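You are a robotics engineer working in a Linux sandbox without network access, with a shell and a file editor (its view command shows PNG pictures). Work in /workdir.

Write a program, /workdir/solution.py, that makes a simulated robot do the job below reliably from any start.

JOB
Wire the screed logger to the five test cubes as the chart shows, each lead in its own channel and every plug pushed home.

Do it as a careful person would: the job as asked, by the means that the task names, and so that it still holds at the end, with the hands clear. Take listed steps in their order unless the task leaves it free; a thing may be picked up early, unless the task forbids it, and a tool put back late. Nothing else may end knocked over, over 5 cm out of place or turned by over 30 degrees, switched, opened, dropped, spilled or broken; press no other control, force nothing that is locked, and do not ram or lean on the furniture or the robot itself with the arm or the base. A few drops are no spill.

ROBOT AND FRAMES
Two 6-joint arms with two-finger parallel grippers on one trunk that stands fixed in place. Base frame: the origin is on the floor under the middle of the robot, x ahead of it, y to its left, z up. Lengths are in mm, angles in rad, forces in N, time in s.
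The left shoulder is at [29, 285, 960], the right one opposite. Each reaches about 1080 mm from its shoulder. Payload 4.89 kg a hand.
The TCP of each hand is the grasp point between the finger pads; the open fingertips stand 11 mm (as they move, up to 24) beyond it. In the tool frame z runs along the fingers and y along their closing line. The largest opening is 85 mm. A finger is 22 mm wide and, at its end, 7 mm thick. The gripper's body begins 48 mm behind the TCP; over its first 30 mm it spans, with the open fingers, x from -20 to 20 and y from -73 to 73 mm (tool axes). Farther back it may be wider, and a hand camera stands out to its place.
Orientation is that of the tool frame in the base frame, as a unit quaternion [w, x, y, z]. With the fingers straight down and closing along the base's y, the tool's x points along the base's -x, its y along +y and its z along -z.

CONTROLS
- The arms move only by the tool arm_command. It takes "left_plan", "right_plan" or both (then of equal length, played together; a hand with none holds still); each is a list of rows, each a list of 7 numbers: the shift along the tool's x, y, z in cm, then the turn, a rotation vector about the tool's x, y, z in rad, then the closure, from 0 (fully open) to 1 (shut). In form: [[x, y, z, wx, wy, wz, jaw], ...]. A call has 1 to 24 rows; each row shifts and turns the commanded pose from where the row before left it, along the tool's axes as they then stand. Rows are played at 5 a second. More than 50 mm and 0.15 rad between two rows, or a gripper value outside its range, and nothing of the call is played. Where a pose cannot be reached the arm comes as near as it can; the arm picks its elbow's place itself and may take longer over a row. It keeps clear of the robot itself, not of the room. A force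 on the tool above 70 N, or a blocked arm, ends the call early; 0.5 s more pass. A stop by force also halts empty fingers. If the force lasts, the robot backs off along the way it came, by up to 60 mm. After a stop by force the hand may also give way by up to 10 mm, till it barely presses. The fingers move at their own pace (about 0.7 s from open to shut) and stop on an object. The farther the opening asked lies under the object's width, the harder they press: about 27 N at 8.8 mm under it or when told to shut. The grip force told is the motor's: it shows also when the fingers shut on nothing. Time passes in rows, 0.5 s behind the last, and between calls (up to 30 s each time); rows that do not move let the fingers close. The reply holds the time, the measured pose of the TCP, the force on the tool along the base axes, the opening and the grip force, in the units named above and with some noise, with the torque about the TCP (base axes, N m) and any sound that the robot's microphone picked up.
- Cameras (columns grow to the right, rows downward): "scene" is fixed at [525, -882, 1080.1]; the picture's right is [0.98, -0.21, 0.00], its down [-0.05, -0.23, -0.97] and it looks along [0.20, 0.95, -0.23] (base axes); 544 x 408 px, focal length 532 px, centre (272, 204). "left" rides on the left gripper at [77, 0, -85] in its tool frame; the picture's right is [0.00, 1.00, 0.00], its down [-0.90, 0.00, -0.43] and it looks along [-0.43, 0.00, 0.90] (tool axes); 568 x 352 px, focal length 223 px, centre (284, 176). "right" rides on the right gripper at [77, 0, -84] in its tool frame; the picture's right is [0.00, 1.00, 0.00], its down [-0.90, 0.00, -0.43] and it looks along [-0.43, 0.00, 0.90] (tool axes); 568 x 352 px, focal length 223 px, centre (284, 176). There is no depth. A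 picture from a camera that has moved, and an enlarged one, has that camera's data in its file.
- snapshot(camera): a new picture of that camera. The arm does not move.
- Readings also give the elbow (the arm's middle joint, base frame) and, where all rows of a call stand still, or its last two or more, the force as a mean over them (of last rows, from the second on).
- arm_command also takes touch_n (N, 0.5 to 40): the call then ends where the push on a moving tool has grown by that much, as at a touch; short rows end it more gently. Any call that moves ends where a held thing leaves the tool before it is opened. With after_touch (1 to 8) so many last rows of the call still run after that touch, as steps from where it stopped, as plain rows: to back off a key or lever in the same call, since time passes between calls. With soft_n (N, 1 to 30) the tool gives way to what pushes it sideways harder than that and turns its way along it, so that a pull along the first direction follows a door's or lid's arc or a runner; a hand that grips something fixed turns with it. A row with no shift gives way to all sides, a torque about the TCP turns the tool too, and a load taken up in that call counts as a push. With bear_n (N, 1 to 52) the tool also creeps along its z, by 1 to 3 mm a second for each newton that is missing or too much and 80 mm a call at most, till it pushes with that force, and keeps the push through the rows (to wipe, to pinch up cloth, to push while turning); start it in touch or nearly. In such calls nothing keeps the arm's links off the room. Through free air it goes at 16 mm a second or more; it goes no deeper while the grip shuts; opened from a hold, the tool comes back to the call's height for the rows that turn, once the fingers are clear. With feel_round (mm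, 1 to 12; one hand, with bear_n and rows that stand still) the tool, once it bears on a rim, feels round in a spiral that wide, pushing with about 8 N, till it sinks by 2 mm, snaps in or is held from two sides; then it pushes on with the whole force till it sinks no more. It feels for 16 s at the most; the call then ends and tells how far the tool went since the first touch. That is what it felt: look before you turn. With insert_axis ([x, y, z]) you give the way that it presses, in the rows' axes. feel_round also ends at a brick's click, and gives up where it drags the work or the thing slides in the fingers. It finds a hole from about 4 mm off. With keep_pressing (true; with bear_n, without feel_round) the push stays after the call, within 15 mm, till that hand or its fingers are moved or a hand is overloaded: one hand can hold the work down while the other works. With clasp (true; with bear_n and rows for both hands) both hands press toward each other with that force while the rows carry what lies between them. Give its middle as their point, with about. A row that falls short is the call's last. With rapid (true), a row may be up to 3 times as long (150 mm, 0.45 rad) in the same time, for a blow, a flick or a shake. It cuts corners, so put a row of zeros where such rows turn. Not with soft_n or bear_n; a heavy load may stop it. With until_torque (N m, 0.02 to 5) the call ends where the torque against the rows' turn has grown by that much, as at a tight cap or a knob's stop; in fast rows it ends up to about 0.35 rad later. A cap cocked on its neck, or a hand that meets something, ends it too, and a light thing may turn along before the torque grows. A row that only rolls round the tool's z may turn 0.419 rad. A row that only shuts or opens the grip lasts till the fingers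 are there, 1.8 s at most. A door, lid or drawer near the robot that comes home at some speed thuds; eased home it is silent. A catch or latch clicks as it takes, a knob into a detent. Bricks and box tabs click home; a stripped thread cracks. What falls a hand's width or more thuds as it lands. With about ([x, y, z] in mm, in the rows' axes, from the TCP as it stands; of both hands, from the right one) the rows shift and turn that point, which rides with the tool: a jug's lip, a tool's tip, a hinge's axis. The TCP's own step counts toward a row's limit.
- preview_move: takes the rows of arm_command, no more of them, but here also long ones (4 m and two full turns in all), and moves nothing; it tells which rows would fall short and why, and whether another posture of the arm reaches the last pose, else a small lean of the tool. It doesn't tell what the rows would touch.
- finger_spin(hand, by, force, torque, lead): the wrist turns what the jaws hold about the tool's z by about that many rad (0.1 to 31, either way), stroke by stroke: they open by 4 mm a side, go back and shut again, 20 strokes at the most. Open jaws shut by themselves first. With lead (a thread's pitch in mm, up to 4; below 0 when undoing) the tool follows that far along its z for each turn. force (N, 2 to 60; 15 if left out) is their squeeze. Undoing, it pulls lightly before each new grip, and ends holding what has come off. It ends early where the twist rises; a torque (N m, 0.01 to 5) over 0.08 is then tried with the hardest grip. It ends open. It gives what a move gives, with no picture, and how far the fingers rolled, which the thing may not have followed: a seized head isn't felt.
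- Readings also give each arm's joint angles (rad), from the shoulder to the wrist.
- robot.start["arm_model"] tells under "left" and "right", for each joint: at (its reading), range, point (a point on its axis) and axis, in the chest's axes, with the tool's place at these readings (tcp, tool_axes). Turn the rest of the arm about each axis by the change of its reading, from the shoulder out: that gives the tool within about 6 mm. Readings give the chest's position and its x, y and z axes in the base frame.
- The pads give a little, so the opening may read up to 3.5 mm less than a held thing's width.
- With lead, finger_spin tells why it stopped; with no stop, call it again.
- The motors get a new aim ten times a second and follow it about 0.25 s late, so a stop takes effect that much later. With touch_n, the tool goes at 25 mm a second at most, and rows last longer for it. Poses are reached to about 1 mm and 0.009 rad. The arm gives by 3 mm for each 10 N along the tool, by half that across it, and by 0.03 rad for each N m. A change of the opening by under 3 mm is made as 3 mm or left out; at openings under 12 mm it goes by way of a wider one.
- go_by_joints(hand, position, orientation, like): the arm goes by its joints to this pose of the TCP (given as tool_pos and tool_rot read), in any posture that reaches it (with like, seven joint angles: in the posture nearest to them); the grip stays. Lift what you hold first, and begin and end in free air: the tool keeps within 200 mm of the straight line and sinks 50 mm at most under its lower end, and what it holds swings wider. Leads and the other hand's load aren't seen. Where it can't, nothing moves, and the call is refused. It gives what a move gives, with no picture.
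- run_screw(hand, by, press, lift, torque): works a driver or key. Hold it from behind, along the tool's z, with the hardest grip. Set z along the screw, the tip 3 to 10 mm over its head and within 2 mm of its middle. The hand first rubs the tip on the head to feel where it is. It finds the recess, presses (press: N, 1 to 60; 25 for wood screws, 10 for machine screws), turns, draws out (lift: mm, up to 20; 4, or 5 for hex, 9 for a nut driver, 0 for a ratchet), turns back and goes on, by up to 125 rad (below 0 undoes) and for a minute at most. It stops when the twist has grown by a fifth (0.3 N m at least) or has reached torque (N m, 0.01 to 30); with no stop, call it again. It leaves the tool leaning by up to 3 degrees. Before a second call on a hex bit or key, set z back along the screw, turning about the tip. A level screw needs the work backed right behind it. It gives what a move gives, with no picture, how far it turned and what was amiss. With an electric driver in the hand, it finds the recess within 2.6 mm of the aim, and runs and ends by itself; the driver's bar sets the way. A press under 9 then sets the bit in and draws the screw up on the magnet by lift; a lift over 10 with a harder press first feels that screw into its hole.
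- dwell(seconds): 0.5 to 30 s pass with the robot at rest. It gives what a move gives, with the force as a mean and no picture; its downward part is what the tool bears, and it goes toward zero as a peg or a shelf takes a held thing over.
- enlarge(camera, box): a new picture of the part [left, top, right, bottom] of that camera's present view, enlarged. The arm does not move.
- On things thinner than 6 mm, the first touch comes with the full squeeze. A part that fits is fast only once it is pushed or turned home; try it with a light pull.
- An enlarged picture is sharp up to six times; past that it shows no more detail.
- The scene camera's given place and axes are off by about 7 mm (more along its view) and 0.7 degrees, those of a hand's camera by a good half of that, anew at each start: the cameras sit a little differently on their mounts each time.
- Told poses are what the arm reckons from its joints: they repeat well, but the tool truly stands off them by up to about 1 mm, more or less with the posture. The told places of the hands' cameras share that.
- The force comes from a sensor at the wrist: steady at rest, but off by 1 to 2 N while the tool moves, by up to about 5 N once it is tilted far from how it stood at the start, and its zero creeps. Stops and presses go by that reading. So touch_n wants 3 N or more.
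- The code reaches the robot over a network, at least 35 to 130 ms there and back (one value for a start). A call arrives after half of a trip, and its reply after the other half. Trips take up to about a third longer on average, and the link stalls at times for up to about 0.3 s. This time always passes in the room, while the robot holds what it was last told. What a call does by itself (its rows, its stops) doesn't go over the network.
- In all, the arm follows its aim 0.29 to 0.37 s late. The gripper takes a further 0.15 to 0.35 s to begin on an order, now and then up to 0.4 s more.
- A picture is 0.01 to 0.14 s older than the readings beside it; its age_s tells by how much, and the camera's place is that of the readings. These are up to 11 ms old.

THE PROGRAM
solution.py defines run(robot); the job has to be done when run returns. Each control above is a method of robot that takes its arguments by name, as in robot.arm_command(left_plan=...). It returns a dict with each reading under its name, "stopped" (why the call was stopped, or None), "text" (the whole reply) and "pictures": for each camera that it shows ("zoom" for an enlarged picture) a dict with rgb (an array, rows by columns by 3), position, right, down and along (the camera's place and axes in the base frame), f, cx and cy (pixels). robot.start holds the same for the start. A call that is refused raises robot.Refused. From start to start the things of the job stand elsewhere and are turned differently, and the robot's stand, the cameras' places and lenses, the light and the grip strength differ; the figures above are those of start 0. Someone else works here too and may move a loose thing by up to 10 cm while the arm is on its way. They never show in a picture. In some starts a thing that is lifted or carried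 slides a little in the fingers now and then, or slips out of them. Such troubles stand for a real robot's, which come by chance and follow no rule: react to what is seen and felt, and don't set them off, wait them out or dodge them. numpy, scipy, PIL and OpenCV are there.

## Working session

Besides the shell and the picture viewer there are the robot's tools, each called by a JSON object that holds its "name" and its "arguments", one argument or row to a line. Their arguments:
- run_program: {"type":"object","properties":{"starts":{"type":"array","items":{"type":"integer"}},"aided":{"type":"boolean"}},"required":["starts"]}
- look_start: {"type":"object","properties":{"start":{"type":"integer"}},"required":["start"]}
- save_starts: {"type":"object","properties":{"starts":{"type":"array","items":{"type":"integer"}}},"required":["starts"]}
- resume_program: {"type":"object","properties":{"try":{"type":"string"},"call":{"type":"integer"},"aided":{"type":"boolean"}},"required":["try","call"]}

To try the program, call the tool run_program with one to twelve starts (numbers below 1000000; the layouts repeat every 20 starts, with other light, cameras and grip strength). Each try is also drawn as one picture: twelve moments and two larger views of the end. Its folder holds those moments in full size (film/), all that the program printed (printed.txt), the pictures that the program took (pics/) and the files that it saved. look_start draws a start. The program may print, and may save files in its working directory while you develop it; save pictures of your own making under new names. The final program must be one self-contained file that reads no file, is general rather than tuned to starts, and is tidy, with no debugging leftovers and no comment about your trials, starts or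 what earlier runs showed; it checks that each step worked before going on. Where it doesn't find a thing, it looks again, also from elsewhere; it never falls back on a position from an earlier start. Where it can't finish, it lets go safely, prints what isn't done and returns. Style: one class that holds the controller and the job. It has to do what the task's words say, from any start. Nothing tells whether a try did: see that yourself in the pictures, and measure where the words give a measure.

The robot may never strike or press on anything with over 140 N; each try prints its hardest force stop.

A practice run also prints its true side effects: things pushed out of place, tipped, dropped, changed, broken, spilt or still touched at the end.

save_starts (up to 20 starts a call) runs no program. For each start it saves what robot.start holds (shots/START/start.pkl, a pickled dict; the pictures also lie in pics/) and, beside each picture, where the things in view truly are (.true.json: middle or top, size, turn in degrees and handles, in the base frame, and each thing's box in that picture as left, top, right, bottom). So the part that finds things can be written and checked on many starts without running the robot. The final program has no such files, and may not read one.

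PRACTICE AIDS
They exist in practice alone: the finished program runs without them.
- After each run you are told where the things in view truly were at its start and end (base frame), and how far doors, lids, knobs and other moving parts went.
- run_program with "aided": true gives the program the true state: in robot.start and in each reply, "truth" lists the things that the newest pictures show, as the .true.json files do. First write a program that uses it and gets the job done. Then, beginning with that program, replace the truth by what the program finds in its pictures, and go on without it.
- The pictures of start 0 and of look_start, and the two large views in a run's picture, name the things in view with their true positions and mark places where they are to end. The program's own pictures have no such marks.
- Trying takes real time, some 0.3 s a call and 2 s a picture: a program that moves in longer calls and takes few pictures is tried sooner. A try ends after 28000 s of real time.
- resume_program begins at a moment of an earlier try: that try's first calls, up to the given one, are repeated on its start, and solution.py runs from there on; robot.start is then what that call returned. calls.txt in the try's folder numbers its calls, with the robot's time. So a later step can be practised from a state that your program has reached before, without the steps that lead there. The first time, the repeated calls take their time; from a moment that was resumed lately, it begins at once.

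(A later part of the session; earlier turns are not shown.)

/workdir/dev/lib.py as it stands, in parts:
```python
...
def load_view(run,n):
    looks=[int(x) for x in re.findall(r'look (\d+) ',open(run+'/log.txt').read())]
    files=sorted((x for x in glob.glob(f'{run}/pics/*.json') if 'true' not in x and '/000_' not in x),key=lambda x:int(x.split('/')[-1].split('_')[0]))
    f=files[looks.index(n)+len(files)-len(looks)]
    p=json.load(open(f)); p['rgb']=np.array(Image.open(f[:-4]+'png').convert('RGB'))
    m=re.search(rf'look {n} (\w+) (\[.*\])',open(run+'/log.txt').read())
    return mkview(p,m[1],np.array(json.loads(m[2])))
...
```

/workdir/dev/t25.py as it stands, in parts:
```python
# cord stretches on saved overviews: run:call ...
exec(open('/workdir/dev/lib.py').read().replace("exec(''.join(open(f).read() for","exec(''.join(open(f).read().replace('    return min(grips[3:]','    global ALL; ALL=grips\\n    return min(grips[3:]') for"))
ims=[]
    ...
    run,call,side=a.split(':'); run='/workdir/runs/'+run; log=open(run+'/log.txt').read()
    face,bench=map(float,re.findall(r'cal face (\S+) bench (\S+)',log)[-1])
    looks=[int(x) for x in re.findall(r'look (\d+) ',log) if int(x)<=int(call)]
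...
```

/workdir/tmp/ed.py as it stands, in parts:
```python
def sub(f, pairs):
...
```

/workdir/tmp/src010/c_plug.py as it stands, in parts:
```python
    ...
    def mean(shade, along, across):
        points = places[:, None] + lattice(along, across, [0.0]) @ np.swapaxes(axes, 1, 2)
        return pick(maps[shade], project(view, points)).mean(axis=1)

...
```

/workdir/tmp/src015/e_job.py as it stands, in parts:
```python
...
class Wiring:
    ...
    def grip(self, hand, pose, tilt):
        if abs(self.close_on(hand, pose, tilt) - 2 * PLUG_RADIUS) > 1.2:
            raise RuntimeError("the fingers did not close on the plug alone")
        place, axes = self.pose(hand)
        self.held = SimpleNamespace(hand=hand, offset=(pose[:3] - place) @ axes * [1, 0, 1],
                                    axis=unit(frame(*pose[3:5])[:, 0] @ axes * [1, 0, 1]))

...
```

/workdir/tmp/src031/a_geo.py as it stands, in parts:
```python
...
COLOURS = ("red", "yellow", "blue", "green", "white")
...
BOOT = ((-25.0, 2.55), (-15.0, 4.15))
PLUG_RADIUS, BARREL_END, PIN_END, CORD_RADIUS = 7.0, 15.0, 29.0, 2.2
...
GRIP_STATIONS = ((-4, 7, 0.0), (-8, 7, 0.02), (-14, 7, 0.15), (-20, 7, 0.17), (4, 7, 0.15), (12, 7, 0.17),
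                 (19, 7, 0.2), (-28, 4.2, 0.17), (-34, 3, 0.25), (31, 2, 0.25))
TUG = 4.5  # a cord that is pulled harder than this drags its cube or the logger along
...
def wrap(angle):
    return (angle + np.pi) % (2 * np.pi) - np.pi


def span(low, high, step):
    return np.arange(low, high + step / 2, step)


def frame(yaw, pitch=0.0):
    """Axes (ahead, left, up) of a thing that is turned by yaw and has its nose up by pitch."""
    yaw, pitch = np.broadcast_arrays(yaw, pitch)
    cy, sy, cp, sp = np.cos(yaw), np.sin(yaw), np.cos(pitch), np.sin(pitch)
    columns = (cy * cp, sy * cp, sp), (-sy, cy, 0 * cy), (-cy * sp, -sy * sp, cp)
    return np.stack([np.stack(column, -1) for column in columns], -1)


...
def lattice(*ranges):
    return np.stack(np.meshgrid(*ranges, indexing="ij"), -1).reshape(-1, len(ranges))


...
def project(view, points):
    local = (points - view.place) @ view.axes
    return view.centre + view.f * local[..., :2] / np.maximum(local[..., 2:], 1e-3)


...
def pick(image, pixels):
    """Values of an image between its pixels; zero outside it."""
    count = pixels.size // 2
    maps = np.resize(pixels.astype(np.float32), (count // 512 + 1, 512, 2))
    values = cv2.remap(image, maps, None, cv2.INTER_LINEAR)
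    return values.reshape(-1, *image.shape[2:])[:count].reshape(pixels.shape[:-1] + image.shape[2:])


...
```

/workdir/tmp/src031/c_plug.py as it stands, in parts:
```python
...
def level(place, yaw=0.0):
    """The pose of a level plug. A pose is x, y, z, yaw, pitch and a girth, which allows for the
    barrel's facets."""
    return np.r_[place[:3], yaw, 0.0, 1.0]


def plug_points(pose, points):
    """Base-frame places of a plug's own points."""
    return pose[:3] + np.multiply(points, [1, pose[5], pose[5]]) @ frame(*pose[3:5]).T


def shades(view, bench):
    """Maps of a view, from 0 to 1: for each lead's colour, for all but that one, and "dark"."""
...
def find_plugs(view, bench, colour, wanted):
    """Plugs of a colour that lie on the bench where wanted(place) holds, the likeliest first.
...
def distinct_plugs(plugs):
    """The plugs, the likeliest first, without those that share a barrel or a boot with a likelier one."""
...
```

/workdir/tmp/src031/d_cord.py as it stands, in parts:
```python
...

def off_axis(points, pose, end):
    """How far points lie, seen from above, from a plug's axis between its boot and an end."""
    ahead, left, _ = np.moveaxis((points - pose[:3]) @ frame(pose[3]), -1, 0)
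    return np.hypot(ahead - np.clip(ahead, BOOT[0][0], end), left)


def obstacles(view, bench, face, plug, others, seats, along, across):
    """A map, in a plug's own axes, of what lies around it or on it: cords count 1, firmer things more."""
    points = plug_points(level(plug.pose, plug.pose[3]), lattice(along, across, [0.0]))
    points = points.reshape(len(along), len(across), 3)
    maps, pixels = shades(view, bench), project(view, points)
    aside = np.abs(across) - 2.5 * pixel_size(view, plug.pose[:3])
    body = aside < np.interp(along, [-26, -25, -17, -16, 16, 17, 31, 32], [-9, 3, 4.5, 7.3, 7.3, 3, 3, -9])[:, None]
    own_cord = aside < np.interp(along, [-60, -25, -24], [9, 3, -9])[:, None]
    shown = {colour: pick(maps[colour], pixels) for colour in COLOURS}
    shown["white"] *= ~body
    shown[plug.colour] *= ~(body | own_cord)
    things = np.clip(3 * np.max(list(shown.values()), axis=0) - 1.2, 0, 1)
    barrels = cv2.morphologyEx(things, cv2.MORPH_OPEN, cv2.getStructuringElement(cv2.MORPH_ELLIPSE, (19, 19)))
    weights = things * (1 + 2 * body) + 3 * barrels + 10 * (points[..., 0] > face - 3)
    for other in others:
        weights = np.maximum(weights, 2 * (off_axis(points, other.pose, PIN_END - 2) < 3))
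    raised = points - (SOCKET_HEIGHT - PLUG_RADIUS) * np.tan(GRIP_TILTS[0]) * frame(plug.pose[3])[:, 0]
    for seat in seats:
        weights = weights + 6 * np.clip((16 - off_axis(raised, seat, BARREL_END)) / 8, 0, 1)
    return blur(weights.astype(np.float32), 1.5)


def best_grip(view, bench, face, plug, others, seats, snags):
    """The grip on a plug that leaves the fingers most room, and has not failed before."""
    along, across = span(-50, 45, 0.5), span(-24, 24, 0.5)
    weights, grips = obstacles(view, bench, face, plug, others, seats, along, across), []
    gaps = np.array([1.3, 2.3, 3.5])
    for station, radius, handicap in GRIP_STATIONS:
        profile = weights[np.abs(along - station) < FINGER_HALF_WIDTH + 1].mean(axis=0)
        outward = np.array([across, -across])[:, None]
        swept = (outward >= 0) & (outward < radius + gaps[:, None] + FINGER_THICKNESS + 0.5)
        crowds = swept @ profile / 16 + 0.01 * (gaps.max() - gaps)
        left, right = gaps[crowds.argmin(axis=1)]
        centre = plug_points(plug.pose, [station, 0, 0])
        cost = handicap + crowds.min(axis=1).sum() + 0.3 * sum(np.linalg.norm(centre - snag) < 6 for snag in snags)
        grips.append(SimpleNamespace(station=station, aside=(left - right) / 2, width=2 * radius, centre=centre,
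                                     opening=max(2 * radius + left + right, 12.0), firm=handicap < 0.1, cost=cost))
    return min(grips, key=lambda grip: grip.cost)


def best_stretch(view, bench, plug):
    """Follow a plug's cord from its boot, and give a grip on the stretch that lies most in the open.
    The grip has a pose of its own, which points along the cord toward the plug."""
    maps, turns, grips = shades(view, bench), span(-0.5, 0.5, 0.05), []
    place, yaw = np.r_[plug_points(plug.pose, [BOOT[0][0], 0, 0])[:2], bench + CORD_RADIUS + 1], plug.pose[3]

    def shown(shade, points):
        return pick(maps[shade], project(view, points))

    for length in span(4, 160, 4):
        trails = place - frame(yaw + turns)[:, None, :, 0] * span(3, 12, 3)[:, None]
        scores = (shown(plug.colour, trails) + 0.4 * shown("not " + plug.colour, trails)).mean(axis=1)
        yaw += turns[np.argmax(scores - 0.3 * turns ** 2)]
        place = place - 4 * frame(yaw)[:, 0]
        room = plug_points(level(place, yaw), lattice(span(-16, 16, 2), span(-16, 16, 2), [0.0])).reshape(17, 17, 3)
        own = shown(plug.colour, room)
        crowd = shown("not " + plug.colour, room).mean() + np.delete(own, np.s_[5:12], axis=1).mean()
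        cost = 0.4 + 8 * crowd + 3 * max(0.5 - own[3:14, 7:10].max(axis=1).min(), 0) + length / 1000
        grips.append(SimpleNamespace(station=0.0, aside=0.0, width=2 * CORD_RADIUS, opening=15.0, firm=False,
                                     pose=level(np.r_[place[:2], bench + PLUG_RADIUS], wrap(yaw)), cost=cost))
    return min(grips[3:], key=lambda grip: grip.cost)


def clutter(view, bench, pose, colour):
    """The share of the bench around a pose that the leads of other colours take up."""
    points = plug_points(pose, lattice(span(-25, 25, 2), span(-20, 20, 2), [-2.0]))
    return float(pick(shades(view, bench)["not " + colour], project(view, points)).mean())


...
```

View /workdir/tmp/m.png

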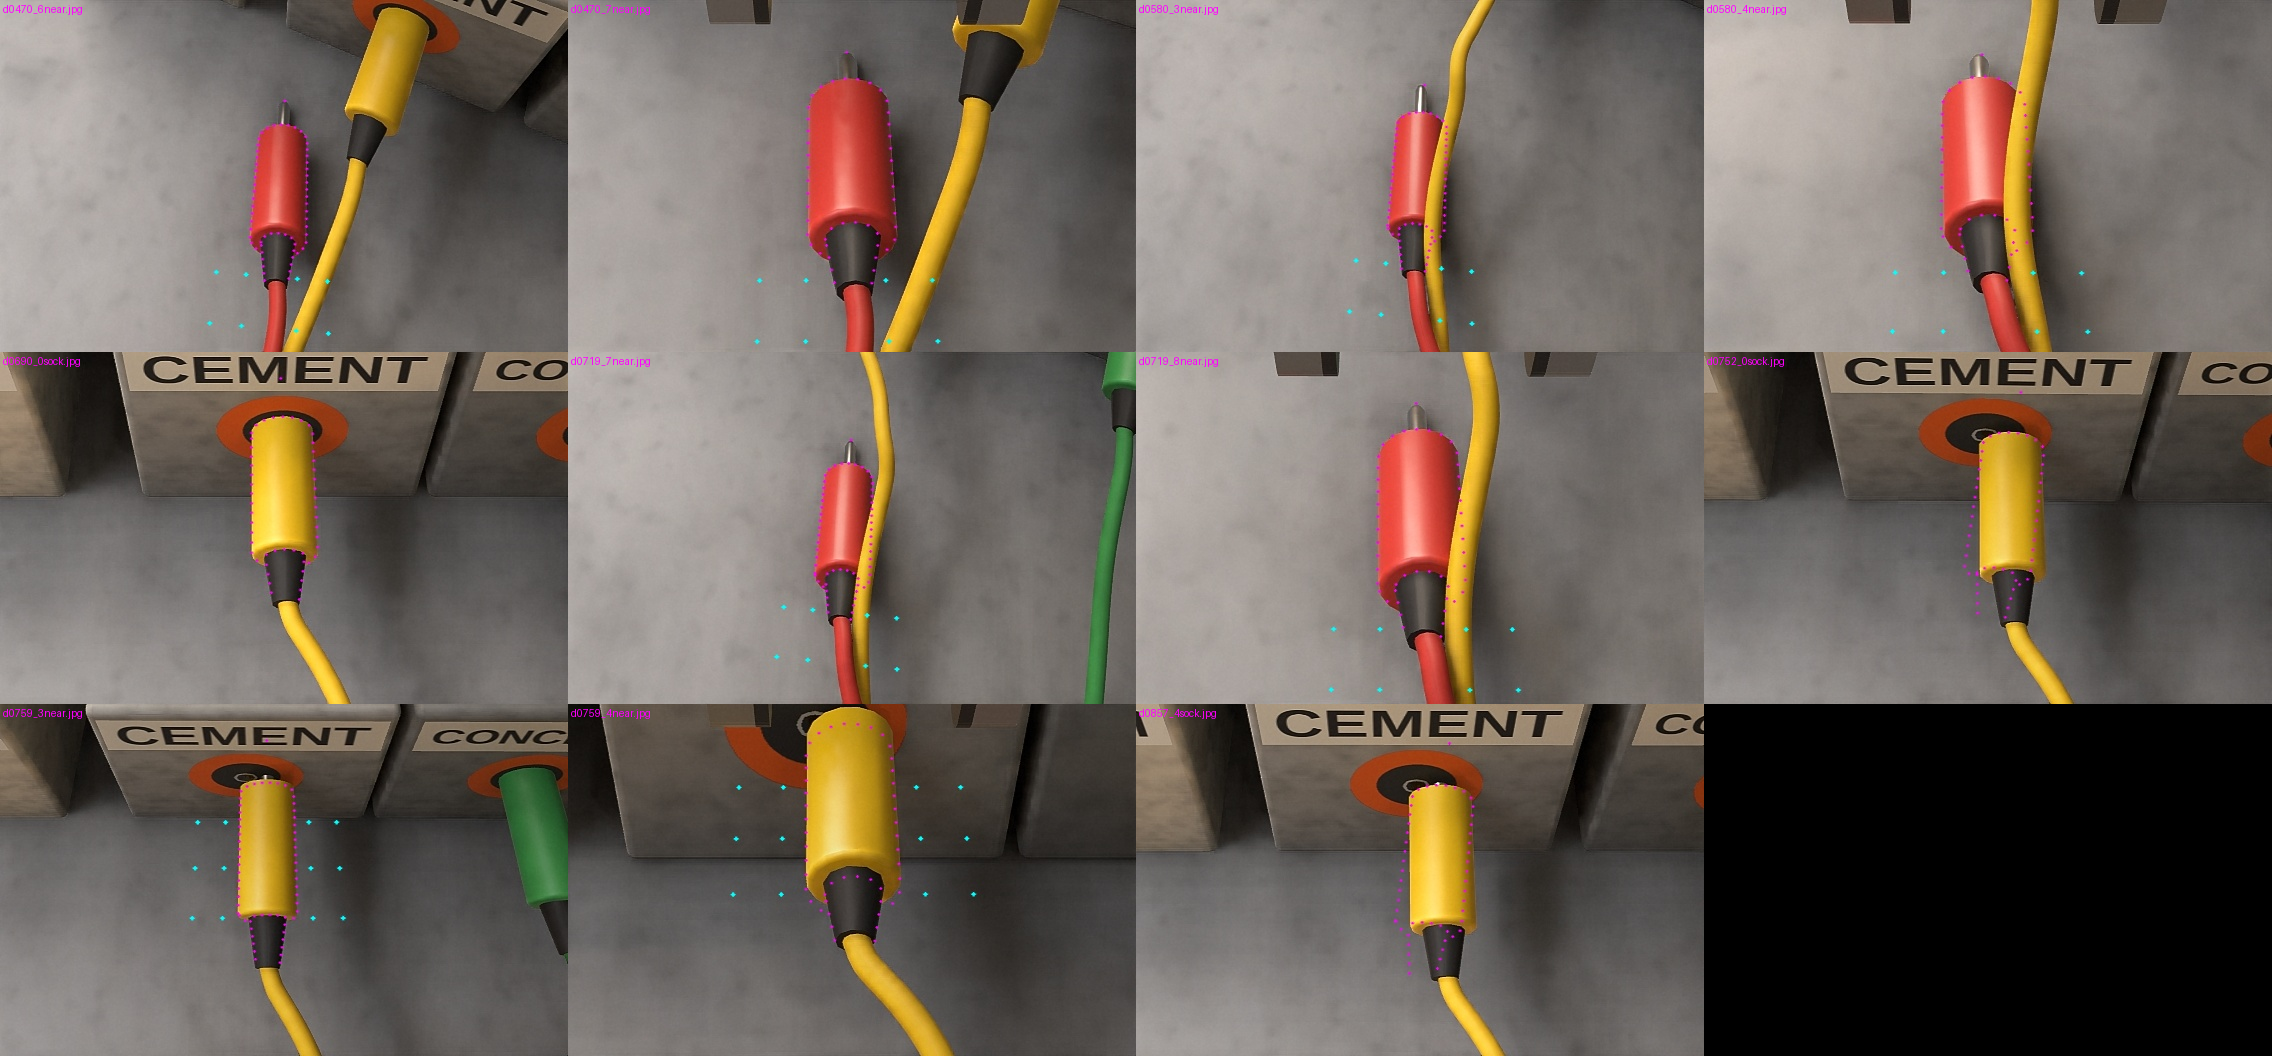

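```bash
cd /workdir/tmp && python - <<'P'
from ed import sub
sub('../src/d_cord.py',[('def best_stretch(view, bench, plug):','def clutter(view, bench, pose, colour):','''def shown_at(view, bench, shade, points):
    return pick(shades(view, bench)[shade], project(view, points))


def follow_cord(view, bench, plug):
    """Poses along a plug's cord, 2 mm apart from its boot on, that point toward the plug."""
    place, yaw = np.r_[plug_points(plug.pose, [BOOT[0][0], 0, 0])[:2], bench + CORD_RADIUS + 1], plug.pose[3]
    turns, poses = span(-0.3, 0.3, 0.04), []
    for _ in range(80):
        trails = place - frame(yaw + turns)[:, None, :, 0] * span(3, 12, 3)[:, None]
        scores = shown_at(view, bench, plug.colour, trails) + 0.4 * shown_at(view, bench, "not " + plug.colour, trails)
        yaw += turns[np.argmax(scores.mean(axis=1) - 0.5 * turns ** 2)]
        place = place - 2 * frame(yaw)[:, 0]
        poses.append(level(place, wrap(yaw)))
    return np.array(poses)


def lies_under(view, bench, plug, other):
    """How surely a plug's cord passes under another plug, or under the first part of that one's cord."""
    cord = plug.cord[:65, :3]
    body = plug_points(other.pose, lattice(span(BOOT[0][0], BARREL_END, 2), [0.0], [0.0]))
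    gaps = np.linalg.norm(cord[:, None, :2] - np.r_[body[:, :2], other.cord[:45, :2]], axis=-1).min(axis=1)
    on_top = np.maximum(shown_at(view, bench, other.colour, cord), gaps < 0) - shown_at(view, bench, plug.colour, cord)
    return float(np.clip(3 * np.max(on_top * (gaps < 6)), 0, 1))


def best_stretch(view, bench, plug):
    """A grip, with a pose of its own, on the stretch of a plug's cord that lies most in the open."""
    grips = []
    for index, pose in enumerate(plug.cord[7:]):
        room = plug_points(pose, lattice(span(-16, 16, 2), span(-16, 16, 2), [0.0])).reshape(17, 17, 3)
        own, others = (shown_at(view, bench, shade, room) for shade in (plug.colour, "not " + plug.colour))
        crowd = others.mean() + np.delete(own, np.s_[5:12], axis=1).mean()
        cost = 0.4 + 8 * crowd + 3 * max(0.5 - own[3:14, 7:10].max(axis=1).min(), 0) + index / 500
        grips.append(SimpleNamespace(station=0.0, aside=0.0, width=2 * CORD_RADIUS, opening=15.0, firm=False,
                                     pose=level(np.r_[pose[:2], bench + PLUG_RADIUS], pose[3]), cost=cost))
    return min(grips, key=lambda grip: grip.cost)


'''),
('np.maximum(shown_at(view, bench, other.colour, cord), gaps < 0) - shown_at','shown_at(view, bench, other.colour, cord) - shown_at'),
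('''    return float(pick(shades(view, bench)["not " + colour], project(view, points)).mean())''','''    return float(shown_at(view, bench, "not " + colour, points).mean())'''),
('''        weights = weights + 6 * np.clip((16 - off_axis(raised, seat, BARREL_END)) / 8, 0, 1)''','''        weights = weights + 6 * np.clip((16 - off_axis(raised, seat, -20, BARREL_END)) / 8, 0, 1)'''),
('off_axis(points, other.pose, PIN_END - 2)','off_axis(points, other.pose, BOOT[0][0], PIN_END - 2)'),
('''def off_axis(points, pose, end):
    """How far points lie, seen from above, from a plug's axis between its boot and an end."""''','''def off_axis(points, pose, first, last):
    """How far points lie, seen from above, from a length of a plug's axis."""'''),
('np.clip(ahead, BOOT[0][0], end)','np.clip(ahead, first, last)'),
('''    """The grip on a plug that leaves the fingers most room, and has not failed before."""''',
'''    """The grip on a plug that leaves the fingers most room, and has not failed before. A grip on a
    thin part needs more room, as it would pinch another cord as well."""'''),
('''        cost = handicap + crowds.min(axis=1).sum() + 0.3 * sum(np.linalg.norm(centre - snag) < 6 for snag in snags)
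''','''        cost = handicap + crowds.min(axis=1).sum() * (4 if radius < PLUG_RADIUS else 1)
        cost += 0.3 * sum(np.linalg.norm(centre - snag) < 6 for snag in snags)
'''),
])
sub('../src/a_geo.py',[('(-28, 4.2, 0.17), (-34, 3, 0.25), (31, 2, 0.25))','(-28, 4.2, 0.17), (31, 2, 0.25))')])
P
cd .. && cat > dev/t26.py <<'P'
# over/under on saved overviews
exec(open('/workdir/dev/lib.py').read())
ims=[]
for run in sorted(glob.glob('/workdir/runs/032_*')+glob.glob('/workdir/runs/023_start20[0-8]')+glob.glob('/workdir/runs/025_start21[238]')):
    log=open(run+'/log.txt').read()
    face,bench=map(float,re.findall(r'cal face (\S+) bench (\S+)',log)[-1]); seen=set()
    for call,act in re.findall(r'\[(\d+) t\d+\] ACT (\S+)',log)[:11]:
        tops=sorted(int(f[-13:-9]) for f in glob.glob(run+'/d*_Ltop.jpg')); call=max(t for t in tops if t<=int(call))
        looks=[int(x) for x in re.findall(r'look (\d+) ',log) if int(x)<=call]
        V=[load_view(run,k) for k in looks[-2:]]; over=lambda p:min(V,key=lambda v:abs(v.place[1]-p[1]))
        P=[p for c in COLOURS for p in distinct_plugs([p for v in V for p in find_plugs(v,bench,c,lambda q:q[0]<face-30) if p.score>.85 and over(p.pose) is v])]
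        for p in P: p.cord=follow_cord(over(p.pose),bench,p)
        for p in P:
            for o in P:
                if o.colour==p.colour: continue
                gaps=np.linalg.norm(p.cord[:65,None,:2]-np.r_[o.pose[None,:2],o.cord[:45,:2]],axis=-1).min(axis=1)
                u=lies_under(over(p.pose),bench,p,o); key=(p.colour,o.colour,*np.round(p.cord[gaps.argmin(),:2]/15))
                if (gaps.min()<3 or u>0) and key not in seen:
                    seen.add(key); v=over(p.pose); c=p.cord[gaps.argmin(),:3]
                    im=np.clip(pick(v.rgb,project(v,(c+lattice(-span(-50,50,.6),-span(-50,50,.6),[0.])).reshape(168,168,3))),0,255).astype(np.uint8).copy()
                    cv2.putText(im,f'{p.colour[0]} under {o.colour[0]} {u:.1f}',(2,12),0,0.45,(255,0,255),1,cv2.LINE_AA); cv2.putText(im,f'{run[-3:]}:{call} {act}',(2,162),0,0.42,(0,255,255),1,cv2.LINE_AA); ims.append((u,im))
ims=[i for u,i in sorted(ims,key=lambda x:-x[0])]; print(len(ims))
pickle.dump(ims,open('/workdir/tmp/ou.pkl','wb'))
ims=ims[::max(1,round(len(ims)/66))]
while len(ims)%11: ims.append(ims[0]*0)
cv2.imwrite('/workdir/tmp/m.png',np.vstack([np.hstack(ims[i:i+11]) for i in range(0,len(ims),11)])[...,::-1])
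P
time python dev/t26.py
```

```text
103
real	5m11.235s
user	5m7.060s
sys	0m0.704s
```

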